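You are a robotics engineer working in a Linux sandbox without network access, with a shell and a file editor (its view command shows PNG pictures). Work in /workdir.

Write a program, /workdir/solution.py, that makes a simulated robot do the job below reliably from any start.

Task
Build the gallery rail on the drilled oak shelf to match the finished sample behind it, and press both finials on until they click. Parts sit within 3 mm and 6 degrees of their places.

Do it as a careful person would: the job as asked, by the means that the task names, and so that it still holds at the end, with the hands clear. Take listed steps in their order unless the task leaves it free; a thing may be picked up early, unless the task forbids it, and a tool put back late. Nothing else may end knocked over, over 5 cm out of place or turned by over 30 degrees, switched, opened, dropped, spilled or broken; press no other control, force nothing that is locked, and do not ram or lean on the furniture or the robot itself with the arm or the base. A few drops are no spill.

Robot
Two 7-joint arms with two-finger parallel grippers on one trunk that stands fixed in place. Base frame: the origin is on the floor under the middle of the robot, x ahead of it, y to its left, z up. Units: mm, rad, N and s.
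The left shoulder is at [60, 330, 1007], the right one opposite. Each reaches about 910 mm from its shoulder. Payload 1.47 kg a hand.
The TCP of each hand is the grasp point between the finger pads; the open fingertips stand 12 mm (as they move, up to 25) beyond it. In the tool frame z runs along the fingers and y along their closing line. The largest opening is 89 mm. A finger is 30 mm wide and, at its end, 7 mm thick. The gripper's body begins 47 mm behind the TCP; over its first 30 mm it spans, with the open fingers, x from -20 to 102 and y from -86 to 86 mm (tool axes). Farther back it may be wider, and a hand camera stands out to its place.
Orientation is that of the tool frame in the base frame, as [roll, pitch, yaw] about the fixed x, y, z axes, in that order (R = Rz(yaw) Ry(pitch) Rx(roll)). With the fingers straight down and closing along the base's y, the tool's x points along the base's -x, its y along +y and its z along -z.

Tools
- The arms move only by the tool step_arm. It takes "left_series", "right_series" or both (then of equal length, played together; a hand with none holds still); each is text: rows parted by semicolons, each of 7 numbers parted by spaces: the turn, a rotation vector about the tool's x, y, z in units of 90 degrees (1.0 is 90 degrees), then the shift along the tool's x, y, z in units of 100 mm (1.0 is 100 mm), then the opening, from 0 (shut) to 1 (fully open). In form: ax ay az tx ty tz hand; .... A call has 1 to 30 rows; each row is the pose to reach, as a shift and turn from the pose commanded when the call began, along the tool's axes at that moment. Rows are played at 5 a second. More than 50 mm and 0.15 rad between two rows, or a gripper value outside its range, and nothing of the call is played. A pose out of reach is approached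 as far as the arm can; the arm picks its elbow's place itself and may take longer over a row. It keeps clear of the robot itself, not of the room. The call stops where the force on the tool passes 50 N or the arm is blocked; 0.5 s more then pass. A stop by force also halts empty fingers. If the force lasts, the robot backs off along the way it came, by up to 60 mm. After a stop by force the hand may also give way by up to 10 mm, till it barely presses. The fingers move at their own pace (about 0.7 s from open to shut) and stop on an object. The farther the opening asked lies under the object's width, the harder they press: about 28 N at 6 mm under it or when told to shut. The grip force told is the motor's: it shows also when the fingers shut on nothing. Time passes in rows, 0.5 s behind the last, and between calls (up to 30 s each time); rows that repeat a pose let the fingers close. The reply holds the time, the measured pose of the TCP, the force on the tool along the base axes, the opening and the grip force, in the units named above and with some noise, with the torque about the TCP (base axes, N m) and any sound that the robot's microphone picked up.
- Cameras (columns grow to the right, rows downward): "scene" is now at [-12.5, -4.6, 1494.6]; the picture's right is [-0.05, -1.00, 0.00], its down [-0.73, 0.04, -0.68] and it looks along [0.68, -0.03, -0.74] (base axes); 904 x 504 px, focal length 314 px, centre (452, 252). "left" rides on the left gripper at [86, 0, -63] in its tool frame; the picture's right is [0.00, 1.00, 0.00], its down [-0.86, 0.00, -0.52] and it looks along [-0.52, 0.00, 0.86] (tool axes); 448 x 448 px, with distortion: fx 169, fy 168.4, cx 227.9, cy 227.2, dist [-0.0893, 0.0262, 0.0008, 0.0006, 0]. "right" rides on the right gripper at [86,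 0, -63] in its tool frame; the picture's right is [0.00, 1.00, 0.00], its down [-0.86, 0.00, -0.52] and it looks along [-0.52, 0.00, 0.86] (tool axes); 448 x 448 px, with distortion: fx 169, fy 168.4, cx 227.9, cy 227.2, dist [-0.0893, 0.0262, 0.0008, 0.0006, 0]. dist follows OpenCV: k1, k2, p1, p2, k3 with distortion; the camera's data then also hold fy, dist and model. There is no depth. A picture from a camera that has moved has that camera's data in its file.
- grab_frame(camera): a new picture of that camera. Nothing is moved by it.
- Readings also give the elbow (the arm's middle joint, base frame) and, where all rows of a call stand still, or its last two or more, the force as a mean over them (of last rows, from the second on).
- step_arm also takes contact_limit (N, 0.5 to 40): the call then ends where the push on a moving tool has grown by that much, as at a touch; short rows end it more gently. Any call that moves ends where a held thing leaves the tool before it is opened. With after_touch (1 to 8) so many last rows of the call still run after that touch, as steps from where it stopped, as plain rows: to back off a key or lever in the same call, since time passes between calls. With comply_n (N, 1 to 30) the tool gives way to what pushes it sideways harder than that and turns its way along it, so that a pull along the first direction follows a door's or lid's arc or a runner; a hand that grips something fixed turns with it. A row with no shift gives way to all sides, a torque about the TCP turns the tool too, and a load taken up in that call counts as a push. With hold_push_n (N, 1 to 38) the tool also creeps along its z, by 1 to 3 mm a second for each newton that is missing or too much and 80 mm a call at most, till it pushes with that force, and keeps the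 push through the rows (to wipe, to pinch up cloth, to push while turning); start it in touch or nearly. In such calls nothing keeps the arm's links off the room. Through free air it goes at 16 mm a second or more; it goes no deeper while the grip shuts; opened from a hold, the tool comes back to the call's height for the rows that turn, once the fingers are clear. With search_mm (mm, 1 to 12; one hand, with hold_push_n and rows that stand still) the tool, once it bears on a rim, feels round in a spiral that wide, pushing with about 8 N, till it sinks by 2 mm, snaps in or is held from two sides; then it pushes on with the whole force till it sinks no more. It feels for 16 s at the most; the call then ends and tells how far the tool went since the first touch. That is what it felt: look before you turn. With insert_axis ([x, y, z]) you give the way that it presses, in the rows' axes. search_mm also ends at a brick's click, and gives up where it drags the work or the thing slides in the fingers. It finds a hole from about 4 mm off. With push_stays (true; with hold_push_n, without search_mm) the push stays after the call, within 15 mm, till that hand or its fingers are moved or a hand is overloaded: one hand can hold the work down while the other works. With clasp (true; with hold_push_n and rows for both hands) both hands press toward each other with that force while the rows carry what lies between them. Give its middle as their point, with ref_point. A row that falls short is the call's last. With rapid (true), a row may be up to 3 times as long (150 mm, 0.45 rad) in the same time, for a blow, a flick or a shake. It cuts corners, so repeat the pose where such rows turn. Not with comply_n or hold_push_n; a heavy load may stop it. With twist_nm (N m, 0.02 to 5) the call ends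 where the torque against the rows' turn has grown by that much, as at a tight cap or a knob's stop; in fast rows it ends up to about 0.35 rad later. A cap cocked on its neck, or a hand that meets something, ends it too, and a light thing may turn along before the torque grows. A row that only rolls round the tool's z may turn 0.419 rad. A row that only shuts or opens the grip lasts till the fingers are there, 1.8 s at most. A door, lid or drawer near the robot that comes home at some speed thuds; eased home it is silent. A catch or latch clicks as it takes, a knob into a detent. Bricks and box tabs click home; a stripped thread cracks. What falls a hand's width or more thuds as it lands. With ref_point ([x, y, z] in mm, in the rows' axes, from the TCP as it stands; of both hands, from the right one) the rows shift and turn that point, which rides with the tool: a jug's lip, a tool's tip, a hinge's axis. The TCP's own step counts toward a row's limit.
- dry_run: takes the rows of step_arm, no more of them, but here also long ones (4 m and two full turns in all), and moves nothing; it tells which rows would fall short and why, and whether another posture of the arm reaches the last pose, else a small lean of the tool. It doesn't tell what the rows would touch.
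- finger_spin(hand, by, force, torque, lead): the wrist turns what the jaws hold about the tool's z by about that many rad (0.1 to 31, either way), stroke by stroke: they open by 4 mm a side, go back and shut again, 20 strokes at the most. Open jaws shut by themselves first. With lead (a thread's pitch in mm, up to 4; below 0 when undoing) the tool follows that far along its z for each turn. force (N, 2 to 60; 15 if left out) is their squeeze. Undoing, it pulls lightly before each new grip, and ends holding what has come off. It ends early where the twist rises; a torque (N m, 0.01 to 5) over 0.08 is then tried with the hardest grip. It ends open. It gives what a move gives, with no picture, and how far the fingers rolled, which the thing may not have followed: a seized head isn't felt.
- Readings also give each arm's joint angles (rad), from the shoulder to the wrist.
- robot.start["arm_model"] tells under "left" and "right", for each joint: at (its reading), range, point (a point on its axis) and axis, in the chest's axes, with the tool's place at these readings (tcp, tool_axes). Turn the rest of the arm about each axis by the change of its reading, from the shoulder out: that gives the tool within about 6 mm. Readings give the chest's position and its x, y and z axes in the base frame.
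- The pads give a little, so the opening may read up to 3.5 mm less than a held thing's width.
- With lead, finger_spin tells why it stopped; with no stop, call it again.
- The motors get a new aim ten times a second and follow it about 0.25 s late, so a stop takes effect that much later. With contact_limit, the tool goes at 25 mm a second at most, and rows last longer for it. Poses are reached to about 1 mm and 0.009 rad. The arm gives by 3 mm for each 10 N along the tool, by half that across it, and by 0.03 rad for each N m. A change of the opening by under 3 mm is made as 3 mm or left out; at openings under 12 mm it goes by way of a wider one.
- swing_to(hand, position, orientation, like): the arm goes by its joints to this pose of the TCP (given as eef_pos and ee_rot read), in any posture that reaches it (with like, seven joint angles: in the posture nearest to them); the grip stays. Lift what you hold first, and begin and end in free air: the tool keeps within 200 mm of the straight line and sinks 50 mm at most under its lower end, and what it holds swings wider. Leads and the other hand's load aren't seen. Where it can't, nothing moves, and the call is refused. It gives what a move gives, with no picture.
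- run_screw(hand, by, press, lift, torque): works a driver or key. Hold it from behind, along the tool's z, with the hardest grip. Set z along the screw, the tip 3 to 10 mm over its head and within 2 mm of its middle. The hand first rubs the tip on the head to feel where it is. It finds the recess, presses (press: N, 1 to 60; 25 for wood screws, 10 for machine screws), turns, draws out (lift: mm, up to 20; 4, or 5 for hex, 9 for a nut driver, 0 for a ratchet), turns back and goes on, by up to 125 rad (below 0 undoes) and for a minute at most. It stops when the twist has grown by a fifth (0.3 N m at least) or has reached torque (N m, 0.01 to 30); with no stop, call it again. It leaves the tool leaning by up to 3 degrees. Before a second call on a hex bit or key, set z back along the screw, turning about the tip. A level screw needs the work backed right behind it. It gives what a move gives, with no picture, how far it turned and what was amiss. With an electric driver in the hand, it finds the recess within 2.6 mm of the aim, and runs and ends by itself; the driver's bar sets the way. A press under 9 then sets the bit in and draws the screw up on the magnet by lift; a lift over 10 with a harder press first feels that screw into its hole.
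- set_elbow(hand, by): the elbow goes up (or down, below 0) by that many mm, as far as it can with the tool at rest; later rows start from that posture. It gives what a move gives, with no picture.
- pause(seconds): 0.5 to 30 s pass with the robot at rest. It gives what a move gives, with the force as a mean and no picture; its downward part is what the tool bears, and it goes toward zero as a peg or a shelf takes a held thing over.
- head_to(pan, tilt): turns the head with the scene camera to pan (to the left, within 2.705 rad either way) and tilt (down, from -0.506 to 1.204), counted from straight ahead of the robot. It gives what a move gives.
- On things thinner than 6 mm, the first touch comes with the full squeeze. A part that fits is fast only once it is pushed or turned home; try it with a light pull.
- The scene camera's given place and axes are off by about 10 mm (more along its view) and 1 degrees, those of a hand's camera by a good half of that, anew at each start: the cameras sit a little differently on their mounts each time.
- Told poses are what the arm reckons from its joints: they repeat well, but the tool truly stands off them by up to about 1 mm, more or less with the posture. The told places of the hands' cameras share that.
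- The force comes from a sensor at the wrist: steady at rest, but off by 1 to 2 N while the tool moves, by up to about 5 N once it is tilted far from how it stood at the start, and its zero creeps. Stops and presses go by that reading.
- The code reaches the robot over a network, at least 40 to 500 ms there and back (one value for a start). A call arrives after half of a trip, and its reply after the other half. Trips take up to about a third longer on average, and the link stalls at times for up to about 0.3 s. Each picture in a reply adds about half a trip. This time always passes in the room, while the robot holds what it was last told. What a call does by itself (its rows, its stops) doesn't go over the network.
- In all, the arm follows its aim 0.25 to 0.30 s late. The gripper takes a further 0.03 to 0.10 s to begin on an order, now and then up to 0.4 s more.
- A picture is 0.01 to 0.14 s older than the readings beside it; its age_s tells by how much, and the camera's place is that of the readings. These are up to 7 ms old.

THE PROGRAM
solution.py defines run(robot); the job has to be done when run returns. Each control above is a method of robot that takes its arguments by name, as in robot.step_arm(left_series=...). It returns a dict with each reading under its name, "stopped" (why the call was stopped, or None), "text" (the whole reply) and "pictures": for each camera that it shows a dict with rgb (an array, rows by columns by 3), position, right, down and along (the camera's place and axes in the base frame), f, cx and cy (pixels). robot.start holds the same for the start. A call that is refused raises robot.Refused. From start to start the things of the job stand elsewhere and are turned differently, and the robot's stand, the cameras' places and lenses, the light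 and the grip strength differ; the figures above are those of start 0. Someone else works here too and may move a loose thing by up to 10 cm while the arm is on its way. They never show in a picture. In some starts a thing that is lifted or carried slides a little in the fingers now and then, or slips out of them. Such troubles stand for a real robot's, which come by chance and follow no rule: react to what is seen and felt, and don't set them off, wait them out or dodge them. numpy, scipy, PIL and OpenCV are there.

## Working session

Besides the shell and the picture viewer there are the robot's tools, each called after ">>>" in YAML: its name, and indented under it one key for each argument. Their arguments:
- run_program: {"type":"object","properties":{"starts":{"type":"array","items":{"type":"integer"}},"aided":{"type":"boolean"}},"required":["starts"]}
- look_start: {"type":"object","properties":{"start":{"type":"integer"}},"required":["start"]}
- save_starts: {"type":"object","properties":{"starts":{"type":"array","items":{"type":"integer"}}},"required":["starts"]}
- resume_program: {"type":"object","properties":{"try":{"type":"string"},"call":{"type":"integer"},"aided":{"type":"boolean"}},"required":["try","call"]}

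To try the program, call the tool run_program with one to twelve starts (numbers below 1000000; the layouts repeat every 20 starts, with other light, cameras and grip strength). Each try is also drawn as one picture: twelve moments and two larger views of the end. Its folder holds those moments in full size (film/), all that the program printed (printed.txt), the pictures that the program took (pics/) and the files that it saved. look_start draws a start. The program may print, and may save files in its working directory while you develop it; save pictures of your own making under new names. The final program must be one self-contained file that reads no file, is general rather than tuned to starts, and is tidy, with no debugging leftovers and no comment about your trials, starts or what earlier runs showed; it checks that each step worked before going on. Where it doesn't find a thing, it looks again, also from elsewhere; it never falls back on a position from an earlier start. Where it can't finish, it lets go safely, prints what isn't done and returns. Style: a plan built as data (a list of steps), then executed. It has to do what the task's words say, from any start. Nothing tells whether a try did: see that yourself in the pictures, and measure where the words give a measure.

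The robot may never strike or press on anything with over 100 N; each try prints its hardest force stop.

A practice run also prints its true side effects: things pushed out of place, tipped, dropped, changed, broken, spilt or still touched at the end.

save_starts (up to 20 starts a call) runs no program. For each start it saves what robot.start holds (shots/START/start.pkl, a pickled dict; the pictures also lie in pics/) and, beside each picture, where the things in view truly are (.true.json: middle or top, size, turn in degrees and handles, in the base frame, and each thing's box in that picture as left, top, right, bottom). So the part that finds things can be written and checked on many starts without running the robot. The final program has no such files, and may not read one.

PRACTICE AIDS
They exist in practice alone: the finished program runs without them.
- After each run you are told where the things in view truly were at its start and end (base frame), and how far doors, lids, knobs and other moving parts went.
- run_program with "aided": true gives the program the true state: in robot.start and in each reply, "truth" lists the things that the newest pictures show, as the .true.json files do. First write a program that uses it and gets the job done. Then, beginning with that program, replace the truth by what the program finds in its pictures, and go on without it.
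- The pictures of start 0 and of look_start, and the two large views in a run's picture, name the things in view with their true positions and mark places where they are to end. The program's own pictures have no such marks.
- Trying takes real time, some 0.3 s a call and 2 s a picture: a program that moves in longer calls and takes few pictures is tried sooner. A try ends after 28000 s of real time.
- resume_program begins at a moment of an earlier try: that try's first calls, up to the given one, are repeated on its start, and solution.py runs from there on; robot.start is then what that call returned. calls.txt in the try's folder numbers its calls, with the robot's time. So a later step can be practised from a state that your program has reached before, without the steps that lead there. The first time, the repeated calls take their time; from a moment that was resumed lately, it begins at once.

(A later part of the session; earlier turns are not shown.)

```bash
cd /workdir; cat dev/src/50_grips* dev/src/60_bench* dev/src/70_plan*
```

```text
# ---------------------------------------------------------------- grips

Grip = namedtuple("Grip", "local cost width gap")
SPINS = np.array([frame(yaw=yaw) for yaw in range(0, 360, 10)])
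OPEN_BY, TIPPED = 16.0, 22.0


def pad_grip(width, point, lean, depth, aside=0.0, yaw=0.0, roll=0.0):
    """The tool's pose on a part that has the point on the pads, depth behind their tips."""
    return tool(point, yaw, lean, roll) @ frame((-aside, 0, depth - fingertip(width)))


def low_grip(width, along, lean, yaw=0.0):
    """A grip on a low part, with the pads' lowest corner just above its foot."""
    tilt, side = np.radians(max(abs(lean), 1)), np.copysign(1, lean)
    inward = min(15 * np.cos(tilt), 11 / np.tan(2 * tilt))
    return frame((along, 0, 2.0), yaw) @ pad_grip(width, (-side * inward, 0, 0), lean, 0, -15 * side)


def stations(kind):
    return (-30, -10, 10, 30, 50) if kind is SHORT_RAIL else range(-144, 145, 36)


def fine_grips(kind, upright):
    """The ways to hold a well measured part so that it can be put in its place, each with its drawback."""
    width = kind.width
    if kind is FINIAL and upright:
        ways = [(low_grip(width, 0, lean), ((lean - 10) / 35) ** 2) for lean in (0, 10, 20, 28, 35, 42)]
    elif kind is FINIAL:
        ways = [(pad_grip(width, (0, 0, 13), 82, 5.5, -2.5), 0.0)]
    elif kind in PEGS and upright:
        point = (0, 0, 33 if kind is SPINDLE else 24)
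        ways = [(pad_grip(width, point, lean, 0), ((lean - 12) / 30) ** 2) for lean in (5, 12, 20, 27, 34, 41, 48)]
    elif kind in PEGS:
        ways = [(pad_grip(width, (0, 0, 42), lean, 3.5, 9), 1.0) for lean in (68, 76)]
    else:
        choices = [(x, yaw, lean, (x / 120) ** 2 + ((lean - 10) / 45) ** 2)
                   for x in stations(kind) for yaw in (0, 180) for lean in (-30, -15, 0, 15, 25, 35, 45)]
        ways = [(low_grip(width, x, lean, yaw), cost) for x, yaw, lean, cost in choices]
        ways += [(pad_grip(width, (x, 0, 7), lean, 10, 0, yaw, roll), cost + 2) for x, yaw, lean, cost in choices
                 for roll in (-35, 35) if kind is LONG_RAIL and abs(lean) < 30]
    return [Grip(local, cost, width, width + OPEN_BY) for local, cost in ways]


def rough_grips(kind, bed):
    """The ways to get hold of a part at all, wherever it lies: across it, askew or, a peg, by its ends."""
    length, width, _ = np.ptp(place(bed, kind.corners), axis=0)
    if kind is FINIAL:
        ways = [(low_grip(width, 0, lean, yaw), (lean / 45) ** 2, width, length)
                for yaw in range(0, 360, 30) for lean in (0, 20, 35, 50)]
    else:
        places, skews = ((-18, 0, 18), (0, -20, 20, -35, 35)) if kind.round else (stations(kind), (0,))
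        ways = [(low_grip(width, x, lean, yaw + skew), (3 * x / length) ** 2 + (lean / 45) ** 2 + abs(skew) / 25,
                 width, width / np.cos(np.radians(skew)) + 30 * np.tan(np.radians(abs(skew))))
                for x, lean, yaw, skew in itertools.product(places, (-30, -15, 0, 15, 30, 45), (0, 180), skews)]
    if kind in PEGS:
        ways += [(frame((0, y, 0)) @ low_grip(length, 0, lean, yaw), 2 + (lean / 45) ** 2, length, length)
                 for y in (-11, 0, 11) for lean in (0, 20) for yaw in (-90, 90)]
    return [Grip(inv(bed) @ local, cost + squeeze, held, min(span + spare, FULL_GAP))
            for local, cost, held, span in ways for spare, squeeze in ((OPEN_BY, 0.0), (OPEN_BY / 2, 1.0))]


def pushing_grips(thing, ahead):
    """The ways to set the shut fingertips just behind a part, to push it along the x axis of a pose under it."""
    ways, solid = [], place(inv(ahead), thing.corners)
    fingers = np.vstack([lattice(box, 4) for box in hand_boxes(0)[[0, 1, 4, 5]]])
    for yaw, lean, roll in itertools.product(range(0, 360, 90), (0, 20, 35), (-20, 0, 20)):
        points = place(tool(0, yaw, lean, roll), fingers)
        lift = 4.5 - points[:, 2].min()
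        tips = points[points[:, 2] + lift < solid[:, 2].max() + 4]
        for aside in (-8, 0, 8):
            pose = tool((solid[:, 0].min() - 4 - tips[:, 0].max(), aside - tips[:, 1].mean(), lift), yaw, lean, roll)
            ways.append(Grip(inv(thing.pose) @ ahead @ pose, norm([lean / 40, roll / 30, aside / 12]) ** 2, 0, 0))
    return ways


def passing_grips(rail, sign, yaw):
    """The grips of giver and taker for a quarter turn of a rail, and the bed that it then has."""
    def across(bed, along):
        width = np.ptp(place(bed, rail.kind.corners)[:, 1])
        local = inv(bed) @ low_grip(width, along * np.cos(np.radians(yaw)), 0, yaw)
        return Grip(local, 0.0, width, width + OPEN_BY)

    give = across(rail.bed, -28)
    turned = max(rail.kind.beds, key=lambda bed: sign * bed[2, :3] @ give.local[:3, 1])
    return give, across(turned, 28), turned


def tipped(thing):
    """A finial leaning on the rim of its foot, from where it rights itself."""
    return Thing(thing.kind, thing.pose @ frame((0, 0, thing.kind.radius * np.sin(np.radians(TIPPED))), 0, -TIPPED))


def readings(thing):
    """A lying spindle has its top at whichever end suits."""
    if thing.kind is not SPINDLE or thing.upright:
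        return [thing]
    return [thing, Thing(SPINDLE, frame(thing.middle, 180) @ frame(-thing.middle) @ thing.pose)]


def standings(thing):
    """The poses that count as the same: a round part on its foot may be turned any way."""
    if not (thing.kind.round and thing.upright) or thing.rough:
        return thing.pose[None]
    origin = frame(thing.pose[:3, 3])
    return origin @ SPINS @ inv(origin) @ thing.pose


# ---------------------------------------------------------------- the bench: what is where

TABLE_GUESS, TABLE_END, CLUTTER_HEIGHT = 740.0, 210.0, 110.0
TRACE, FAINT, HUNCH, SURE = 0.38, 0.45, 0.62, 0.85


class Bench:
    """Finds the parts and keeps track of them."""

    def __init__(self, robot):
        self.arms = [Arm(robot, "left"), Arm(robot, "right")]
        self.things, self.shelf, self.rack = [], None, None
        self.table, self.clutter = TABLE_GUESS, np.zeros(CHART_SHAPE, bool)
        self.failed_grips = []

    @property
    def resting(self):
        return [thing for thing in self.things if not isinstance(thing.carrier, Arm)]

    @property
    def floor(self):
        """The height that an empty hand keeps above on its way."""
        return max([self.table + 90] + [thing.corners[:, 2].max() for thing in self.resting]) + 14

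    def relief(self):
        """The chart of heights that a loaded hand keeps above on its way."""
        chart = np.maximum(relief_of(self.resting, self.table), self.table + CLUTTER_HEIGHT * self.clutter)
        return ndimage.maximum_filter(chart, 13) + 12

    @property
    def open_table(self):
        """The chart of where parts can lie: off the clutter, and short of the table's end beyond the rack."""
        return ~self.clutter & (np.arange(*AREA[:, 1], CELL) < self.rack.middle[1] + TABLE_END)

    def others(self, thing):
        return [other for other in self.things if other is not thing]

    def use(self, arm):
        for other in self.arms:
            if other is not arm:
                other.park(self.floor)

    def look_from(self, arm, position, yaw=None, lean=20):
        self.use(arm)
        position = np.array(position, float)
        pose = arm.eye(position, arm.bearing(position) if yaw is None else yaw, lean)
        arm.travel(pose, min(self.floor, pose[2, 3]), FULL_GAP)
        return arm.look()

    def overview(self, arm, shift=0.0):
        return [self.look_from(arm, (640 + shift, arm.sign * y + shift, self.table + 300)) for y in (400, 130)]

    @staticmethod
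    def nearest(views, point, count=1):
        """The views of one camera that show a point best."""
        views = sorted(views, key=lambda view: norm(view.camera[:3, 3] - point) + 1e3 * ~view.shows(point[None])[0])
        return [view for view in views if view.arm is views[0].arm][:count]

    # ------------------------------------------------------------ the first look

    def survey(self):
        """Finds the shelf, fits each camera's seat on it, then finds the rack and all parts."""
        for arm in self.arms:
            arm.park(self.floor)
        views = [view for arm in self.arms for view in self.calibrate(arm)]
        for shift in (40, -40, None):
            if self.find_rack(views):
                break
            if shift is None:
                raise Trouble("the rack was not found")
            views = [view for arm in self.arms for view in self.overview(arm, shift)]
        self.map_clutter(views, 50)
        self.find_missing(views)
        self.map_clutter(views, 10)

    def calibrate(self, arm):
        for shift in (0, 40, -40):
            views = self.overview(arm, shift)
            level = self.table + SHELF_HEIGHT
            _, middle, yaw = match(woodiness(plan_view(views, level)), 160, 400)
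            guesses = [frame((*middle, level), yaw + turn) for turn in (0, 180)]
            pose, share = best_fit(SHELF, guesses, views[1:], [], np.array([20, 20, 20, 1, 1, 5]), spans=(16, 8, 4, 2))
            note("shelf", steps_of(pose), share)  #D
            if share > 0.8:
                break
        else:
            raise Trouble("the shelf was not found")
        shelf, side = Thing(SHELF, frame((*pose[:2, 3], level), heading(pose[:, 0]))), arm.sign
        close = [self.look_from(arm, shelf.pose[:3, 3] + (x, side * y, z), side * yaw, lean)
                 for x, y, z, yaw, lean in ((-70, 20, 210, -20, 20), (-30, 60, 190, 65, 15),
                                            (0, 80, 170, -15, -12), (-50, 90, 210, -95, 42))]
        shelf.local, share = fit(shelf, views[1:] + close, [], np.array([10, 10, 10, 0.2, 0.2, 5]),
                                 spans=(16, 8, 4, 2, 2), mount_spread=np.array([8, 8, 15, 1, 1, 1]))
        note("calibrated", arm.side, steps_of(shelf.pose), share, steps_of(arm.mount))  #D
        if share < 0.7:
            raise Trouble(f"the {arm.side} camera could not be fitted to the shelf")
        if self.shelf is None:
            self.shelf, self.table = shelf, shelf.pose[2, 3] - SHELF_HEIGHT
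            self.things.append(shelf)
        else:
            arm.offset = self.shelf.pose[:3, 3] - shelf.pose[:3, 3]
            arm.aim = frame(arm.offset) @ arm.aim
            arm.read(arm.reply)
            for view in views:
                view.tool = frame(arm.offset) @ view.tool
        return views

    def find_rack(self, views):
        """Finds the rack, and tells the dark posts in it from the spindles."""
        chart = woodiness(plan_view(views, self.table + RACK_HEIGHT))
        blank(chart, self.shelf, 7)
        _, middle, yaw = match(chart, 84, 200)
        self.rack = Thing(RACK, frame((*middle, self.table + RACK_HEIGHT), yaw))
        pegs = [Thing(POST, frame(hole), self.rack) for hole in RACK_HOLES]
        view, = self.nearest(views, self.rack.middle)
        self.rack.local, share = fit(self.rack, [view], pegs, LOOSE)
        note("rack", steps_of(self.rack.pose), share)  #D
        if share < 0.6:
            return False
        light = [sample(view.rgb, view.pixels(place(peg.pose, np.outer((38, 42, 46), UP)))[None])[..., 0].mean()
                 for peg in pegs]
        note("peg light", np.array(light))  #D
        for index in np.argsort(light)[PARTS[POST]:]:
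            pegs[index].kind = SPINDLE
        self.things += [self.rack] + pegs
        return True

    def map_clutter(self, views, least):
        """Charts whatever is at least so wide and is neither table, mat nor a known thing."""
        rgb = plan_view(views, self.table)
        clutter = np.uint8((woodiness(rgb) > 0.8) | (rgb[..., 1] > 1.6 * np.median(rgb[..., 1])))
        for thing in self.things:
            blank(clutter, thing, 35)
        self.clutter = cv2.morphologyEx(clutter, cv2.MORPH_OPEN, np.ones([int(least / CELL)] * 2, np.uint8)) > 0

    def room(self, points, ignore=None):
        """How far points on the table lie from anything that is not bare table."""
        bare = np.uint8(self.open_table)
        for thing in self.others(ignore):
            blank(bare, thing, 0)
        return look_up(ndimage.distance_transform_edt(np.pad(bare[1:-1, 1:-1], 1)) * CELL, points)

    # ------------------------------------------------------------ looking again

    def grounded(self, kind, pose):
        return raised(pose, max(0, self.table - place(pose, kind.corners)[:, 2].min()))

    def refresh(self, thing, views):
        """Measures a loose part anew; tells whether it is about where it was believed to be."""
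        pose, share = fit(thing, views, self.others(thing), LOOSE)
        note("refresh", thing.kind.name, steps_of(frame(-thing.middle) @ pose @ inv(thing.pose) @ frame(thing.middle)), share)  #D
        found = share > (0.4 if thing.carrier else 0.7)
        if found:
            thing.put(self.grounded(thing.kind, pose), thing.carrier)
        return found

    def refresh_base(self, base, views, point):
        """The same for shelf or rack, exact at one point: the camera may be a little off in height and tilt.

        A view may show only one edge, so the base is taken to have moved far only if that fits clearly better.
        """
        pivot = frame(point)
        near, far = (fit(base, views, self.others(base), spread, pivot) for spread in (UNMOVED, ASLANT))
        pose, share = far if far[1] > near[1] + 0.04 else near
        step = steps_of(inv(pivot) @ pose @ inv(base.pose) @ pivot)
        note("refresh", base.kind.name, step, share)  #D
        if share > 0.4:
            base.local = pivot @ nudge(step * [1, 1, 0, 0, 0, 1]) @ inv(pivot) @ base.pose
        return share > 0.4

    @staticmethod
    def is_there(thing, views):
        """Whether a peg hides the dark dot of its hole, or a finial the pale rail round its pin."""
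        rings = [thing.pose[:3, 3] + np.c_[radius * RING[::2], np.zeros(12)] for radius in (1.2, 6.8)]
        colours = [sample(view.rgb, view.pixels(np.array(rings))) for view in views
                   if view.shows(rings[0]).all() and unit(view.camera[:3, 3] - rings[0][0])[2] > 0.6]
        if thing.kind is FINIAL:
            signs = [np.median(redness(outer)) / 0.016 for _, outer in colours]
        else:
            signs = [np.median(inner[:, 0]) / np.sort(outer[:, 0])[2] / 0.62 for inner, outer in colours]
        note("   there?", thing.kind.name, thing.pose[:3, 3], np.array(signs))  #D
        return not signs or np.median(signs) > 1

    def free_holes(self, kind):
        """The spots in the shelf and the rack that no peg is known to stand in."""
        spots = [Thing(kind, frame(hole), base) for base, holes in ((self.shelf, SHELF.holes), (self.rack, RACK_HOLES))
                 for hole in holes]
        return [spot for spot in spots if not any(thing.pegged and same_place(thing, spot) for thing in self.things)]

    def take_stock(self, shift, seats):
        """Looks the whole bench over, forgets the parts that are gone and searches for all that are missing."""
        views = []
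        for arm in sorted(self.arms, key=lambda arm: arm.parked):
            spots = [self.shelf.middle + (0, arm.sign * y, 0) for y in (20, 130)]
            spots += [self.rack.middle] if self.rack.middle[1] * arm.sign > 0 else []
            views += [self.look_from(arm, (x + shift / 2, y + shift / 2, self.floor + 112)) for x, y, _ in spots]
            views += self.overview(arm, shift)
        for base in (self.shelf, self.rack):
            self.find_base(base, views)
        for thing in [thing for thing in self.things if thing.kind in PARTS]:
            near = self.nearest(views, thing.middle, 2)
            if thing.rough or not (thing.carrier or self.refresh(thing, near)):
                self.things.remove(thing)
            elif thing.carrier and thing.kind is FINIAL and not self.is_there(thing, near):
                self.things.remove(thing)
        self.find_missing(views, seats)

    def find_base(self, base, views):
        """Follows the shelf or the rack to where it now stands."""
        if self.refresh_base(base, self.nearest(views, base.middle, 2), base.middle):
            return
        chart = woodiness(plan_view(views, base.pose[2, 3]))
        blank(chart, self.rack if base is self.shelf else self.shelf, 7)
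        _, middle, yaw = match(chart, *np.ptp(base.kind.corners, axis=0)[:2])
        before, turn = base.local, wrap(2 * (yaw - heading(base.pose[:, 0]))) / 2
        base.local = frame((*middle, before[2, 3]), heading(before[:, 0]) + turn)
        if not self.refresh_base(base, self.nearest(views, base.middle, 2), base.middle):
            base.local = before
            raise Trouble(f"the {base.kind.name} was not found")

    def find_missing(self, views, seats=()):
        """Searches for the parts that are not accounted for, the large ones first."""
        wood = np.max([woodiness(plan_view(views, self.table + height)) for height in (10, 30)], axis=0) > 0.5
        wood &= ndimage.binary_erosion(self.open_table, iterations=8, border_value=1)
        cells = AREA[0] + 2 * CELL * np.argwhere(wood[::2, ::2])
        for kind, count in PARTS.items():
            for _ in range(count - sum(thing.kind is kind for thing in self.things)):
                self.find(kind, views, cells, [seat for seat in seats if seat.kind is kind])

    def find(self, kind, views, cells, seats):
        """Follows up the leads to one part. It may also have dropped into a hole, or onto one of the seats."""
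        if kind in PEGS:
            seats = [spot for spot in self.free_holes(kind) if self.is_there(spot, views)]
        elif kind is FINIAL:
            seats = [seat for seat in seats if self.is_there(seat, self.nearest(views, seat.middle, 2))]
        found = [(HUNCH, Thing(kind, seat.local, seat.carrier, rough=not kind.round)) for seat in seats]
        for lead, spot in Search(kind, views, self.things, self.table).leads(cells, 4):
            if lead > TRACE:
                score, thing = self.examine(kind, spot)
                note("lead", kind.name, lead, spot, "->", score, thing.middle, thing.pose[2, :3], "rough" * thing.rough)  #D
                found += [(score, thing)] if score > FAINT else []
                if score - self.doubt(thing) > SURE:
                    break
        if found:
            self.things.append(max(found, key=lambda lead: lead[0] - self.doubt(lead[1]))[1])
        note("FOUND" if found else "NOT FOUND", kind.name, self.things[-1].middle, self.things[-1].carrier and "seat")  #D

    def doubt(self, thing):
        """Grows with each time that the fingers failed to take something at about that place."""
        return 0.09 * sum(norm(pose[:2, 3] - thing.middle[:2]) < 45 for pose in self.failed_grips)

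    def examine(self, kind, spot):
        """Looks at a lead from close by: how sure it is that the part lies there, and the part as measured."""
        arm = min(self.arms, key=lambda arm: norm(arm.shoulder - spot[:3]))
        views = [self.look_from(arm, (*(spot[:2] + 45 * side), self.floor + 112)) for side in RING[4::8]]
        search = Search(kind, views, self.things, self.table)
        (score, spot), bed = max(((search.hone(spot, bed), bed) for bed in kind.beds), key=lambda lead: lead[0][0])
        thing = Thing(kind, poses_of(spot[None])[0] @ bed, rough=True)
        if spot[2] - self.table < (20 if kind.round else 6) and (kind.round or abs(spot[4]) < 900 / search.length):
            shifts = PITCH * np.arange(-2, 3) if kind is LONG_RAIL else [0]
            guesses = [frame((*spot[:2], self.table), spot[3] + turn) @ frame((shift, 0, 0)) @ bed for bed in kind.beds
                       for shift in shifts for turn in range(0, 180 if kind is LONG_RAIL else 360, 45 if kind is FINIAL else 180)]
            pose, share = best_fit(kind, guesses, views, self.things, LOOSE, spans=(6, 3, 2, 2))
            note("   fit", share, pose[2])  #D
            if share > 0.75 and place(pose, kind.corners)[:, 2].min() < self.table + 5:
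                return 1.0, Thing(kind, self.grounded(kind, pose))
        return score, thing


# ---------------------------------------------------------------- choosing arm, grip and way

Leg = namedtuple("Leg", "cost arm thing grip start goal spot", defaults=[None] * 6)
HOVER, RELAY_COST = 55.0, 2.0


def cheapest(legs):
    return min(legs, key=lambda leg: leg.cost, default=Leg(np.inf))


class Planner(Bench):
    """Finds the easiest way to move a part. A leg is one move with one grip, from where it is to a spot."""

    def crowding(self, tools, thing, width, gap):
        """How little room the hand has round a thing at each of a stack of tool poses; infinite if it has none."""
        hand = place(tools, np.vstack([corners(box) for box in (*hand_boxes(gap)[:8], *hand_boxes(width))]))
        clear = hand[..., 2] - self.table
        for plank in (other for other in self.others(thing) if not other.kind.round):
            clear = np.minimum(clear, box_distance(place(inv(plank.pose), hand), plank.kind.boxes))
        free = (clear[:, :128].min(axis=1) > 1.2) & (clear[:, 128:].min(axis=1) > 6)
        cost = np.where(free, 0.0, np.inf)
        solid = np.vstack([place(other.pose, other.kind.skin) for other in self.others(thing)])
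        coarse = self.clutter[::4, ::4]
        cells = AREA[0] + CELL * 4 * np.argwhere(coarse & ~ndimage.binary_erosion(coarse))
        unknown = np.vstack([np.c_[cells, np.full(len(cells), self.table + height)] for height in (50, 100, 150)])
        for points, least, wanted in ((solid, 1.5, 8.0), (unknown, -np.inf, 12.0)):
            points = points[box_distance(points[:, :2], [np.percentile(tools[:, :2, 3], (0, 100), axis=0)]) < 170]
            if len(points) and free.any():
                space = box_distance(place(np.float32(inv(tools[free])), np.float32(points)), hand_boxes(gap)).min(axis=1)
                cost[free] += np.where(space < least, np.inf, np.minimum(np.maximum(0, 1 - space / wanted) ** 2, 3))
        return cost

    def access(self, thing, spot, ways):
        """For each arm and grip, how awkward it is to hold the thing at a spot, and the tool's best pose for it."""
        tools = standings(spot)[None] @ np.array([way.local for way in ways])[:, None]
        strain = np.array([np.maximum(arm.strain(tools), arm.strain(raised(tools, HOVER))) for arm in self.arms])
        cost = np.where(strain > 1.5, np.inf, strain + [(arm.posture(tools)[2] / 200) ** 2 for arm in self.arms])
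        for size in {(way.width, way.gap) for way in ways}:
            chosen = np.isfinite(cost).any(axis=0) & np.array([[(way.width, way.gap) == size] for way in ways])
            if chosen.any():
                cost[:, chosen] += self.crowding(tools[chosen], thing, *size)
        return cost.min(axis=2), tools[np.arange(len(ways)), cost.argmin(axis=2)]

    def legs(self, thing, starts, ways, ends, only=None):
        """The easiest leg from each start to one of the ends, which are given as (spot, cost of going on from there)."""
        ends = [(spot, rest) for spot, rest in ends if rest < np.inf]
        if not (ends and ways):
            return [Leg(np.inf)] * len(starts)
        tips = thing.kind is FINIAL and not starts[0].upright and not ends[0][0].rough
        arrivals = [self.access(thing, tipped(spot) if tips else spot, ways) for spot, _ in ends]
        onward = np.array([cost + rest for (cost, _), (_, rest) in zip(arrivals, ends)]) + [way.cost for way in ways]
        found = []
        for start in starts:
            cost, takes = self.access(thing, start, ways)
            cost[[only not in (None, arm) for arm in self.arms]] = np.inf
            total = cost + self.misgiving(takes) + onward
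            end, arm, way = np.unravel_index(np.argmin(total), total.shape)
            grip, spot = ways[way]._replace(local=inv(start.pose) @ takes[arm, way]), ends[end][0]
            goal = Thing(thing.kind, None)
            goal.put(arrivals[end][1][arm, way] @ inv(grip.local), spot.carrier)
            found.append(Leg(total.min(), self.arms[arm], thing, grip, start, goal, spot))
        return found

    def misgiving(self, tools):
        """A cost for the tool poses that are much like one at which a grip failed."""
        return sum(2.0 * (norm((tools - pose)[..., :3, :] * [25, 25, 25, 1], axis=(-2, -1)) < 12)
                   for pose in self.failed_grips)

    def routes(self, thing, starts, goals, relay=True):
        """The first leg of the easiest way to one of the goals, from each of some spots that the thing may have."""
        ends = [(goal, 0.0) for goal in goals if thing.kind is not FINIAL or starts[0].upright]
        stops = self.stops(thing) if relay else []
        if stops:
            ends += [(stop, RELAY_COST + leg.cost) for stop, leg in zip(stops, self.routes(thing, stops, goals, False))]
        return self.legs(thing, starts, fine_grips(thing.kind, starts[0].upright), ends)

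    def stops(self, thing):
        """Where a part can be set down on its way, to be taken anew."""
        kind = thing.kind
        if kind is LONG_RAIL:
            height = PEG_BODY + RAIL_HEIGHT * 0.75
            return [Thing(kind, frame((x, 5, height), 90, 1.1), self.shelf) for x in (0, 30, 55)]
        if kind is FINIAL:
            points = np.array([(x, y, self.table) for x in (540, 590) for y in range(-160, 161, 80)])
            return [Thing(kind, frame(point)) for point in points[self.room(points, thing) > 35]]
        spots = self.free_holes(kind) if kind in PEGS else [
            Thing(kind, frame((18 * np.cos(np.radians(yaw)) ** 2, y, 0), yaw), self.shelf)
            for y in (-72, 0, 72) for yaw in range(0, 360, 30)]
        return [spot for spot in spots if self.is_free(spot, self.others(thing))]

    @staticmethod
    def is_free(spot, things):
        return all(distance(thing, spot) > 6 for thing in things if thing.kind in PARTS)

    def table_spots(self, thing, bed):
        """Roomy spots on the bare table, left, right and midway, for a part on one of its beds, with their costs."""
        yaws, zones = range(0, 360, 30), np.arange(-450, 451, 25)[:36].reshape(3, -1)
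        poses = np.array([[[frame((x, y, self.table), yaw) for x in range(535, 760, 20) for y in zone]
                           for zone in zones] for yaw in yaws]) @ bed
        room = self.room(place(poses, thing.kind.skin[::4]), thing).min(axis=-1)
        way = norm(poses[..., :3, 3] - thing.pose[:3, 3], axis=-1)
        cost = np.where(room > 10, 3 * np.maximum(0, 1 - room / 50) ** 2 + way / 500, np.inf)
        cost += np.maximum(0, poses[..., 0, 3] - 620) / 300
        return [(Thing(thing.kind, row[np.argmin(costs)], rough=True), costs.min())
                for row, costs in zip(poses.reshape(-1, *poses.shape[2:]), cost.reshape(-1, cost.shape[2]))
                if costs.min() < np.inf]

    def table_leg(self, thing, bed, ways, goals, arm=None):
        """The easiest leg onto the bare table, to a spot from where the part can be brought on."""
        ends = self.table_spots(thing, bed)
        spots = [spot for spot, _ in ends]
        if not spots:
            return Leg(np.inf)
        onward = [self.handover(thing, spot)[0] for spot in spots] if spots[0].overturned else \
            self.routes(thing, spots, goals)
        ends = [(spot, cost + min(leg.cost, 15)) for (spot, cost), leg in zip(ends, onward)]
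        return self.legs(thing, [Thing(thing.kind, thing.pose, rough=True)], ways, ends, arm)[0]

    def push_leg(self, thing):
        """The easiest way to push a part out of a tight place, to where the fingers get round it."""
        grips, level, legs = rough_grips(thing.kind, thing.bed), thing.pose @ inv(thing.bed), []
        least = {other: min(distance(thing, other), 0) - 2 for other in self.others(thing)}
        for yaw in heading(level[:, 0]) + np.arange(0, 360, 90):
            ahead, ends = frame(level[:3, 3], yaw), []
            track = [Thing(thing.kind, frame(step * ahead[:3, 0]) @ thing.pose, rough=True) for step in range(0, 131, 10)]
            for count, spot in enumerate(track):
                if spot.middle[0] < 520 or any(distance(spot, other) < least[other] for other in least):
                    break
                if count % 3 == 1:
                    cost = self.access(thing, spot, grips)[0] + [grip.cost for grip in grips]
                    ends.append((spot, np.sort(cost, axis=None)[3] + count / 10))
            legs += self.legs(thing, track[:1], pushing_grips(thing, ahead), ends)
        return cheapest(legs)

    def handover(self, rail, spot):
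        """How best to take a rail at a spot so that passing it on turns it upward; the taker's grip; the new bed."""
        found = []
        for (index, giver), yaw in itertools.product(enumerate(self.arms), (0, 180)):
            give, take, turned = passing_grips(spot, giver.sign, yaw)
            if turned[2, 2] > spot.bed[2, 2] + 0.5:
                found.append((Leg(self.access(rail, spot, [give])[0][index, 0], giver, rail, give), take, turned))
        return min(found, key=lambda option: option[0].cost)
```

```bash
cd /workdir; cat dev/src/80_work* dev/src/90_run*; cat dev/t_turn.py
```

```text
# ---------------------------------------------------------------- handling

ENTRY = {SPINDLE: 10.0, POST: 10.0, SHORT_RAIL: 24.0, LONG_RAIL: 17.0, FINIAL: 10.0}
PAD = np.array([[-15.0, 0, 25], [15, 0, 25]])
FIRM = np.array([0.6, 0.8, 0.6, 0.3, 0.7, 0.3])
SLACK = np.array([3.0, 0.8, 3.0, 1.0, 8.0, 0.3])
WIGGLES = [(1, 0), (-1, 1), (-1, -1), (1, -1)]
RETRIES = np.vstack([(0, 0), 2 * RING[::8], (0, 0), 2 * RING[4::8], 3.6 * RING[::3]])
NEST, ROLLS = 10.0, range(-35, 36, 5)


class Handler(Planner):
    """Takes, carries, puts down and presses."""
    origin = None

    def check_base(self, arm, thing, view):
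        """Measures anew what a thing stands on; if the hand hides too much of it, from further back."""
        base, here = thing.carrier, arm.aim
        if not self.refresh_base(base, [view], thing.middle):
            arm.travel(frame((0, 0, 30) + 90 * arm.inward) @ here, self.relief())
            if not self.refresh_base(base, [arm.look()], thing.middle):
                raise Trouble(f"the {base.kind.name} is not where it was")
            arm.travel(here, self.relief())

    # ------------------------------------------------------------ taking

    def pick(self, arm, thing, grip):
        kind = thing.kind
        self.use(arm)
        away = -(thing.pose @ grip.local)[:3, 2] if thing.rough and kind is FINIAL else UP
        hover = frame(HOVER * away) @ thing.pose @ grip.local
        extra = max(0, arm.shortfall(hover, self.relief(), FULL_GAP))
        arm.travel(raised(hover, extra), self.floor, FULL_GAP)
        view = arm.look()
        if thing.carrier:
            self.check_base(arm, thing, view)
        if not (thing.pegged or thing.rough or self.refresh(thing, [view])):
            self.things.remove(thing)
            raise Trouble(f"the {kind.name} is not where it was")
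        goal = thing.pose @ grip.local
        above = max(thing.corners[:, 2].max() - place(goal, PAD)[:, 2].min(), 0) + (8 if thing.rough else 4)
        arm.follow([arm.aim], grip.gap, rest=2)
        arm.follow([frame(HOVER * away) @ goal, frame((above + 8) * away) @ goal], stride=20)
        arm.settle(frame(above * away) @ goal, PAD.mean(axis=0), 0.6)
        if not self.close_on(arm, goal, away, grip, 7.0 if thing.rough else 3.5):
            self.things.remove(thing)
            self.failed_grips.append(goal)
            raise Trouble(f"the fingers did not get hold of the {kind.name}")
        self.origin = Thing(kind, thing.local, thing.carrier)
        arm.take(thing)
        if thing.rough:
            if not arm.follow([frame((25 if away is UP else HOVER) * away + 3 * UP) @ arm.aim], stride=5, contact_limit=10):
                raise Trouble(f"the {kind.name} is caught")
        else:
            arm.follow([raised(arm.aim, 4), raised(arm.aim, 14)])

    @staticmethod
    def close_on(arm, goal, away, grip, slack):
        """Goes the last bit to a grip and shuts the fingers; tells whether they met the part and nothing else."""
        if not arm.follow([frame(away * (away @ (goal - arm.pose)[:3, 3])) @ arm.aim], stride=5, contact_limit=6):
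            note("touched at", away @ (arm.pose - goal)[:3, 3], arm.force)  #D
            if away @ (arm.pose - goal)[:3, 3] > slack:
                return False
            arm.follow([frame(1.5 * away) @ arm.aim])
        arm.grip(0)
        note("gripped", arm.opening, arm.force, steps_of(inv(goal) @ arm.pose))  #D
        return (grip.width - 2.5 if slack < 5 else 4) < arm.opening < grip.width + 6

    def lookout(self, arm, near):
        """A pose like the given one and near it, in which the load hangs low over bare table."""
        thing = arm.load
        shifts = np.array([(x, y, 0) for x in range(-312, 97, 12) for y in range(-240, 241, 12)], float)
        poses = np.tile(near, (len(shifts), 1, 1))
        poses[:, :3, 3] += shifts
        poses[:, 2, 3] += arm.shortfall(poses, self.relief()) + 1
        eyes, points = (poses @ arm.mount)[:, None, :3, 3], place(poses @ thing.local, thing.kind.skin[::7])
        behind = eyes + (points - eyes) * (eyes[..., 2:] - self.table) / (eyes - points)[..., 2:]
        room = self.room(np.concatenate([behind, points], axis=1), thing)
        cost = norm(shifts, axis=1) + 2 * poses[:, 2, 3] + 100 * arm.strain(poses)
        cost += 3 * np.maximum(0, poses[:, 0, 3] - 760)
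        return poses[np.argmin(cost + 25 * np.maximum(0, 16 - room).mean(axis=1))]

    def check_load(self, arm, goal, doubtful):
        """Looks at the held part against bare table near its goal, to learn how it sits in the fingers.

        A peg seen from its end shows little of its tilt, and a finial none, so there a poor fit is no ground for doubt.
        """
        thing, kind = arm.load, arm.load.kind
        if kind is FINIAL and arm.slid:
            raise Trouble("the finial has shifted in the fingers")
        arm.travel(self.lookout(arm, goal.pose @ inv(thing.local)), self.relief())
        if arm.slid:
            arm.rise(SLIDE)
        view, others = arm.look(), self.others(thing)
        pads = view.tool @ frame((0, 0, fingertip(kind.width) - 9))
        pose, share = fit(thing, [view], others, FIRM, pads)
        note("in hand", steps_of(inv(pads) @ pose @ inv(thing.pose) @ pads), share, "at", thing.middle)  #D
        end_on = kind.round and unit(view.camera[:3, 3] - thing.middle) @ thing.pose[:3, 2] > 0.93
        if kind is not FINIAL and (doubtful or arm.slid or share < 0.7 and not end_on):
            swivels = np.arange(-2, 3) * 600 / np.ptp(kind.corners, axis=0).max()
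            guesses = [pads @ frame(lean=swivel) @ inv(pads) @ raised(thing.pose, -slide)
                       for slide in (-5, 0, 6, 12, 18) for swivel in swivels]
            other, better = best_fit(kind, guesses, [view], others, SLACK, pivot=pads)
            note("in hand, slack", steps_of(inv(pads) @ other @ inv(thing.pose) @ pads), better)  #D
            if better > max(share + 0.15 * (not arm.slid), 0.65):
                pose, share = other, better
        if share > 0.4:
            thing.put(pose, arm)
        arm.slid = False
        return view

    # ------------------------------------------------------------ putting

    def aim_at(self, arm, goal, entry, doubtful):
        """Measures load and goal anew, and leaves the load hanging over the goal."""
        thing = arm.load
        view = self.check_load(arm, goal, doubtful)
        arm.travel(raised(goal.pose @ inv(thing.local), entry + 30), self.relief())
        if goal.carrier:
            self.check_base(arm, goal, arm.look())
        arm.tare()
        if thing.kind in PEGS:
            self.gauge_peg(arm, goal, view)

    def gauge_peg(self, arm, goal, view):
        """Touches the top beside the hole, which tells how far the peg's foot hangs down."""
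        peg, entry = arm.load, ENTRY[arm.load.kind]
        aside = 8 * unit((goal.carrier.middle - goal.middle) * [1, 1, 0])
        arm.follow([frame(aside + (0, 0, entry + 10)) @ goal.pose @ inv(peg.local)], rest=2)
        if arm.touch(24) and not arm.slid:
            error = peg.pose[2, 3] - goal.pose[2, 3] - entry
            note("flat off by", error)  #D
            peg.put(raised(peg.pose, -error), arm)
            if abs(error) > 2:
                seen = Thing(peg.kind, view.tool @ peg.local)
                foot = frame(seen.pose[:3, 3] - entry * seen.pose[:3, 2], tool_angles(view.tool)[0])
                pose, share = fit(seen, [view], self.others(peg), SLACK * [1, 1, 0.03, 1, 1, 1], foot)
                note("in hand, pinned", steps_of(inv(foot) @ pose @ inv(seen.pose) @ foot), share)  #D
                peg.local = inv(view.tool) @ pose if share > 0.65 else peg.local
        arm.rise(goal.pose[2, 3] + entry + 6 - peg.pose[2, 3])

    @staticmethod
    def seat(arm, goal, entry):
        """Lowers the load, going where a chamfer pushes it; tells whether it went all the way down."""
        height = entry + 4
        for count, wiggle in enumerate(2 * WIGGLES):
            if not arm.touch(height + 7) or arm.slid:
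                break
            height, push = arm.load.pose[2, 3] - goal.pose[2, 3], arm.force - arm.zero
            note("put at", steps_of(inv(goal.pose) @ arm.load.pose), arm.opening)  #D
            if height < 4:
                return height > -4
            entered = height < entry - 0.9
            drag = DRIFT * push[2] * arm.inward[:2]
            deflected = norm(push[:2] - drag) > 0.2 * push[2] + 0.2 and norm(push[:2]) > 0.25 * push[2]
            if not (entered or deflected and count < 2):
                break
            arm.follow([frame((*(unit(push[:2]) if deflected else wiggle), 3)) @ arm.aim], rest=1)
        return False

    def put_down(self, arm, goal, entry):
        """Brings the load onto its place; entry is the height above it at which pins and holes first meet."""
        thing = arm.load
        for attempt, shift in enumerate(RETRIES):
            if attempt % 4 == 0 or arm.slid:
                self.aim_at(arm, goal, entry, attempt > 0)
            if arm.slid:
                continue
            key = place(thing.local, np.array([[0, 0, thing.kind.foot]]))[0]
            pose = frame((*shift, entry + 4)) @ goal.pose @ inv(thing.local)
            arm.settle(pose, key, 0.4 if entry else 2, 0.15 if thing.kind is LONG_RAIL else 0.4)
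            note("put", np.array(shift), "from", steps_of(inv(goal.pose) @ thing.pose))  #D
            if self.seat(arm, goal, entry):
                return
            height = thing.pose[2, 3] - goal.pose[2, 3]
            arm.slid |= not -4 < height < entry + 3
            arm.rise(max(entry + 6 - height, 6))
        raise Trouble(f"the {thing.kind.name} would not go onto its place")

    def let_go(self, arm, spot, gap):
        thing, arm.load = arm.load, None
        thing.local, thing.carrier, thing.rough = spot.local, spot.carrier, spot.rough
        arm.aim[2, 3] = arm.pose[2, 3]
        arm.grip(gap)
        arm.rise(45)

    def lay(self, arm, above):
        """Lowers the load from a pose just over the table until it touches, and lets go."""
        thing = arm.load
        arm.travel(above, self.relief())
        arm.rise(-35, stride=2, contact_limit=3)
        self.let_go(arm, Thing(thing.kind, thing.pose, rough=True), arm.opening + OPEN_BY)

    def unload(self, arm):
        """Gets a hand empty and clear: a peg goes back into its hole, else it is laid on the table like any part."""
        with suppress(Trouble):
            if arm.holding and self.origin.pegged:
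                self.put_down(arm, self.origin, ENTRY[arm.load.kind])
                self.let_go(arm, self.origin, arm.opening + OPEN_BY)
        with suppress(Trouble):
            if arm.holding:
                pose = arm.taken_at @ frame(lean=25 * self.origin.pegged)
                pose[:3, 3] = np.minimum(arm.aim[:3, 3], (600, np.inf, self.table))
                self.lay(arm, self.lookout(arm, pose))
        if arm.load:
            self.things.remove(arm.load)
            arm.load = None
        if not arm.parked:
            arm.grip(arm.gap or arm.opening + OPEN_BY)
            arm.rise(50)
            arm.park(self.floor)

    def push(self, arm, start, shift):
        """Lowers the shut fingers beside a part and moves them along, no harder than a loose part needs."""
        self.use(arm)
        arm.travel(raised(start, HOVER), self.floor, 0)
        if arm.follow([start], stride=5, contact_limit=4):
            arm.follow([frame(shift + 8 * unit(shift)) @ start], stride=4, contact_limit=4)
            arm.follow([frame(-3 * unit(shift)) @ arm.aim])
        arm.rise(HOVER)

    def pass_over(self, giver, taker, grip):
        """Passes a rail from one hand to the other, which comes at it from a quarter turn further round."""
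        rail = giver.load
        giver.travel(tool((580, 0, self.floor + 50), roll=-45 * giver.sign), self.relief())
        goal = rail.pose @ grip.local
        taker.travel(goal @ frame((0, 0, -60)), self.floor, grip.gap)
        if not self.close_on(taker, goal, -goal[:3, 2], grip, 3.5):
            taker.grip(grip.gap)
            taker.follow([goal @ frame((0, 0, -60))])
            self.use(giver)
            raise Trouble(f"the {rail.kind.name} could not be passed to the other hand")
        taker.take(rail)
        giver.load = None
        giver.grip(giver.opening + OPEN_BY)
        giver.follow([giver.aim @ frame((0, 0, -60))])
        self.use(taker)

    # ------------------------------------------------------------ pressing

    def bear_on(self, thing, point, poses, gap, most):
        """Presses down on a point of a thing with the fingertips, until it clicks or the push has grown to most.

        Tells whether it clicked, and how far above their pose the fingers stayed.
        """
        ways = [Grip(pose, (roll / 25) ** 2, gap, gap + 20) for roll, pose in zip(ROLLS, poses)]
        cost, poses = self.access(thing, Thing(FINIAL, frame(point)), ways)
        index = np.unravel_index(np.argmin(cost + [way.cost for way in ways]), cost.shape)
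        if cost[index] == np.inf:
            raise Trouble(f"the {thing.kind.name} cannot be reached to press on it")
        arm, pose = self.arms[index[0]], poses[index]
        self.use(arm)
        arm.travel(raised(pose, 30), self.floor, gap)
        arm.settle(raised(pose, 12), PAD.mean(axis=0), 0.8)
        arm.tare()
        push, clicked, moving = 0.0, False, True
        while moving and not clicked and push < most and arm.pose[2, 3] > pose[2, 3] - 12:
            drift, step = (arm.pose - pose)[:3, 3] * [1, 1, 0], 3 if push < 36 else 1.5
            shift = step * (DRIFT * arm.inward * (push > 1) - UP) - 0.5 * drift
            moving = arm.follow([frame(shift) @ arm.aim], rest=2) and arm.aim[2, 3] > pose[2, 3] - 60
            push = (arm.force - arm.zero)[2]
            clicked = any(sound in arm.reply.get("heard", "") for sound in ("snap", "click"))
            note("press", tool_angles(pose), arm.aim[:3, 3] - pose[:3, 3], arm.pose[:3, 3] - pose[:3, 3], arm.force - arm.zero, arm.opening)  #D
        height = arm.pose[2, 3] - pose[2, 3]
        arm.follow([raised(pose, max(height, 0) + 2)], stride=10)
        arm.follow([raised(pose, 40)], 30)
        return clicked, height

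    def click_on(self, finial):
        """Presses on a finial with its top nested between the fingertips; tells whether it clicked.

        Slanted fingers are set a little short, or they would push the post over outward.
        """
        poses = [tool((0, -np.sign(roll), 15), 0, 0, roll) @ frame((0, 0, -7 - fingertip(NEST))) for roll in ROLLS]
        return self.bear_on(finial, finial.pose[:3, 3], poses, NEST, 44)[0]

    def tamp(self, rail, point):
        """Presses on a rail's top with the edge of the shut fingers; tells how far it stands proud."""
        poses = [tool(0, 0, 0, roll) @ frame((0, -7 * np.sign(roll), -fingertip(0))) for roll in ROLLS]
        return self.bear_on(rail, point, poses, 0, 7)[1]

# ---------------------------------------------------------------- the job

MOVES, MISHAPS = 70, 14


class Step:
    """Something to do for one of some goals on the shelf. Steps of one stage may be done in any order."""

    def __init__(self, stage, text, action, goals):
        self.stage, self.text, self.action, self.goals = stage, text, action, goals
        self.kind, self.thing, self.setbacks = goals[0].kind, None, 0


class Builder(Handler):
    """Works through a plan, and picks up again after a mishap."""
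    plan = ()

    @property
    def todo(self):
        return [step for step in self.plan if step.thing not in self.things]

    @property
    def stage(self):
        return [step for step in self.todo if step.stage == self.todo[0].stage]

    @property
    def unplaced(self):
        return [thing for thing in self.things if thing.kind in PARTS and all(thing is not s.thing for s in self.plan)]

    def goals_for(self, kind):
        return [goal for step in self.todo if step.kind is kind for goal in step.goals]

    def build(self, plan):
        self.plan, mishaps, stocked = plan, 0, True
        for _ in range(MOVES):
            if not self.todo or mishaps > MISHAPS:
                return
            try:
                if not stocked:
                    seats = [step.goals[0] for step in self.stage if step.action is Builder.bring]
                    self.take_stock((0, 40, -40)[(mishaps - 1) % 3], seats)
                    stocked = True
                checkpoint(self)  #D
                self.advance()
            except Trouble as trouble:
                print(f"Mishap: {trouble}.")
                note("TROUBLE", trouble)  #D
                mishaps, stocked = mishaps + 1, False
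                for arm in sorted(self.arms, key=lambda arm: arm.parked):
                    self.unload(arm)

    def advance(self):
        """Makes the most urgent move that there is a way for."""
        needed = [thing for thing in self.unplaced if any(thing.kind is step.kind for step in self.stage)]
        moves = [(Builder.clear_away, thing) for thing in self.unplaced if thing.rough and self.doubt(thing) < 0.15]
        moves += [(step.action, step) for step in self.stage]
        moves += [(Builder.turn_over, thing) for thing in needed if thing.overturned and not thing.rough]
        moves += [(move, thing) for move in (Builder.clear_away, Builder.push_out) for thing in needed
                  if not thing.pegged]
        if not any(move(self, subject) for move, subject in moves):
            raise Trouble(f"no way to {self.todo[0].text}")

    def bring(self, step):
        """Brings a part to the step's goal, or one leg nearer to it."""
        things = [thing for thing in self.unplaced if thing.kind is step.kind and not (thing.rough or thing.overturned)]
        leg = Leg(np.inf)
        for relay in (False, True):
            for thing in things if leg.cost > RELAY_COST else ():
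                in_the_way = [other for other in self.unplaced if other is not thing]
                goals = [goal for goal in step.goals if self.is_free(goal, in_the_way)]
                leg = cheapest([leg] + self.routes(thing, readings(thing), goals, relay))
        if leg.cost == np.inf:
            return False
        report(step.text, leg)  #D
        arm, thing = leg.arm, leg.thing
        met = [step for step in self.stage if step.kind is thing.kind and same_place(step.goals[0], leg.spot)]
        thing.put(leg.start.pose, thing.carrier)
        self.pick(arm, thing, leg.grip)
        self.put_down(arm, leg.goal, ENTRY[thing.kind] if met or thing.kind in PEGS else 0.0)
        self.let_go(arm, leg.spot, leg.grip.gap)
        if thing.kind.round and thing.carrier:
            arm.grip(FULL_GAP)
            if not self.is_there(thing, [arm.look()]):
                self.things.remove(thing)
                raise Trouble(f"the {thing.kind.name} did not stay where it was put")
        for step in met:
            step.thing = thing
        return True

    def press(self, step):
        finial = next(thing for thing in self.things if thing.kind is FINIAL and same_place(thing, step.goals[0]))
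        if not self.click_on(finial):
            raise Trouble("a finial did not click")
        step.thing = finial
        return True

    def bed_in(self, step):
        """Presses a rail down at the step's spot. A long rail that stays proud is laid anew, then from the table."""
        spot, = step.goals
        laying = min((other for other in self.plan if other.kind is step.kind and other.action is Builder.bring),
                     key=lambda other: norm(other.thing.middle - spot.middle))
        if self.tamp(laying.thing, spot.pose[:3, 3] + RAIL_HEIGHT * UP) > 2.5:
            if step.kind is LONG_RAIL:
                step.setbacks += 1
                laying.thing.rough, laying.thing = step.setbacks % 2 == 0, None
            raise Trouble(f"the {step.kind.name} stands proud")
        step.thing = laying.thing
        return True

    def clear_away(self, thing):
        """Lays a part on a roomy spot of the bare table."""
        ways = rough_grips(thing.kind, thing.bed)
        cost, takes = self.access(thing, Thing(thing.kind, thing.pose, rough=True), ways)
        cost = (cost + self.misgiving(takes)).min(axis=0) + [way.cost for way in ways]
        ways = [ways[index] for index in np.argsort(cost)[:24] if cost[index] < np.inf]
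        leg = self.table_leg(thing, thing.bed, ways, self.goals_for(thing.kind)) if ways else Leg(np.inf)
        if leg.cost < np.inf:
            report("clear away", leg)  #D
            thing.rough = True
            self.pick(leg.arm, thing, leg.grip)
            self.lay_out(leg)
        return leg.cost < np.inf

    def push_out(self, thing):
        """Pushes a part away from whatever keeps the fingers off it."""
        leg = self.push_leg(thing)
        if leg.cost < np.inf:
            report("push out", leg)  #D
            self.push(leg.arm, thing.pose @ leg.grip.local, leg.spot.middle - thing.middle)
            self.find_again(thing, leg.spot)
        return leg.cost < np.inf

    def turn_over(self, rail):
        """Gives a rail that lies on its side or back a quarter turn."""
        leg, grip, bed = self.handover(rail, rail)
        if leg.cost < np.inf:
            note("===== turn over", leg.arm.side, rail.pose[2, :3], leg.cost)  #D
            taker = next(arm for arm in self.arms if arm is not leg.arm)
            self.pick(leg.arm, rail, leg.grip)
            self.pass_over(leg.arm, taker, grip)
            self.lay_out(self.table_leg(rail, bed, [grip], self.goals_for(rail.kind), taker))
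        return leg.cost < np.inf

    def lay_out(self, leg):
        """Ends a leg onto the table, and measures the part there."""
        if leg.cost == np.inf:
            raise Trouble("there is no room on the table")
        self.lay(leg.arm, raised(leg.goal.pose @ inv(leg.thing.local), 15))
        self.find_again(leg.thing, leg.spot)

    def find_again(self, thing, spot):
        """Measures a part that was left at about a spot."""
        self.things.remove(thing)
        there = spot.pose @ inv(spot.bed)
        score, thing = self.examine(thing.kind, np.r_[there[:3, 3], heading(there[:, 0]), 0])
        note("laid", score, thing.middle, thing.pose[2, :3], thing.rough)  #D
        if thing.rough:
            raise Trouble(f"the {thing.kind.name} did not stay where it was left")
        self.things.append(thing)


def make_plan(bench):
    """Pegs first, from the far end toward the rack; the short rails lie under the long one's laps."""
    def goals(kind, *poses):
        return [Thing(kind, pose, bench.shelf) for pose in poses]

    plan = []
    for hole in sorted(SHELF.holes, key=lambda hole: -norm(place(bench.shelf.pose, hole[None]) - bench.rack.middle)):
        kind = POST if hole[0] < 0 and abs(hole[1]) > 150 else SPINDLE
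        plan.append(Step(1, f"stand a {kind.name}", Builder.bring, goals(kind, frame(hole))))
    for y in (-180, 180):
        plan.append(Step(2, "lay a short rail", Builder.bring, goals(SHORT_RAIL, frame((0, y, PEG_BODY)))))
    either_way = [frame((-62, 0, PEG_BODY), yaw) for yaw in (90, -90)]
    plan.append(Step(3, "lay the long rail", Builder.bring, goals(LONG_RAIL, *either_way)))
    for y in (144, -144):
        plan.append(Step(4, "press the long rail down", Builder.bed_in, goals(LONG_RAIL, frame((-62, y, PEG_BODY)))))
    for stage, y in ((5, -180), (7, 180)):
        seat = goals(FINIAL, frame((-62, y, PEG_BODY + RAIL_HEIGHT)))
        plan.append(Step(stage, "set a finial on its post", Builder.bring, seat))
        plan.append(Step(stage + 1, "press a finial home", Builder.press, seat))
    for y in (180, -180):
        plan.append(Step(9, "press a short rail down", Builder.bed_in, goals(SHORT_RAIL, frame((40, y, PEG_BODY)))))
    return plan


def run(robot):
    robot = _Log(robot)  #D
    builder = Builder(robot)
    try:
        builder.survey()
        builder.build(make_plan(builder))
        for arm in builder.arms:
            arm.park(builder.floor)
    except Trouble as trouble:
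        print(f"Gave up: {trouble}.")
    finally:  #D
        robot.dump()  #D
    for step in builder.todo:
        print(f"Not done: {step.text}.")

def topple(b, rail):
    found=[]
    for (index,giver),yaw in itertools.product(enumerate(b.arms),(0,180)):
        give,take,turned=passing_grips(rail,giver.sign,yaw)
        if turned[2,2] < rail.bed[2,2]-0.5: found.append((Leg(b.access(rail, rail, [give])[0][index, 0], giver, rail, give), take, turned))
    leg,grip,bed=min(found,key=lambda o:o[0].cost)
    note('===== topple',rail.kind.name,leg.cost,leg.arm.side)
    if leg.cost==np.inf: return b.clear_away(rail)
    taker = next(arm for arm in b.arms if arm is not leg.arm)
    b.pick(leg.arm, rail, leg.grip); b.pass_over(leg.arm, taker, grip)
    b.lay_out(b.table_leg(rail, bed, [grip], b.goals_for(rail.kind), taker))
def run(robot):
    robot = _Log(robot); b = Builder(robot)
    try:
        b.survey(); b.plan=make_plan(b)
        for kind in (SHORT_RAIL,LONG_RAIL):
            rail=lambda:[t for t in b.things if t.kind is kind][-1]
            for i in range(3):
                checkpoint(b)
                if rail().pose[2,2]>-.8: topple(b,rail()); print('toppled',rail().middle,rail().pose[2,:3])
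            for i in range(4):
                checkpoint(b)
                if rail().overturned: b.turn_over(rail()) or b.clear_away(rail()); print('turned',rail().middle,rail().pose[2,:3])
    except Trouble as t:
        print('TROUBLE',t); note('TROUBLE',t); robot.grab_frame(camera='scene')
    finally: robot.dump()
```

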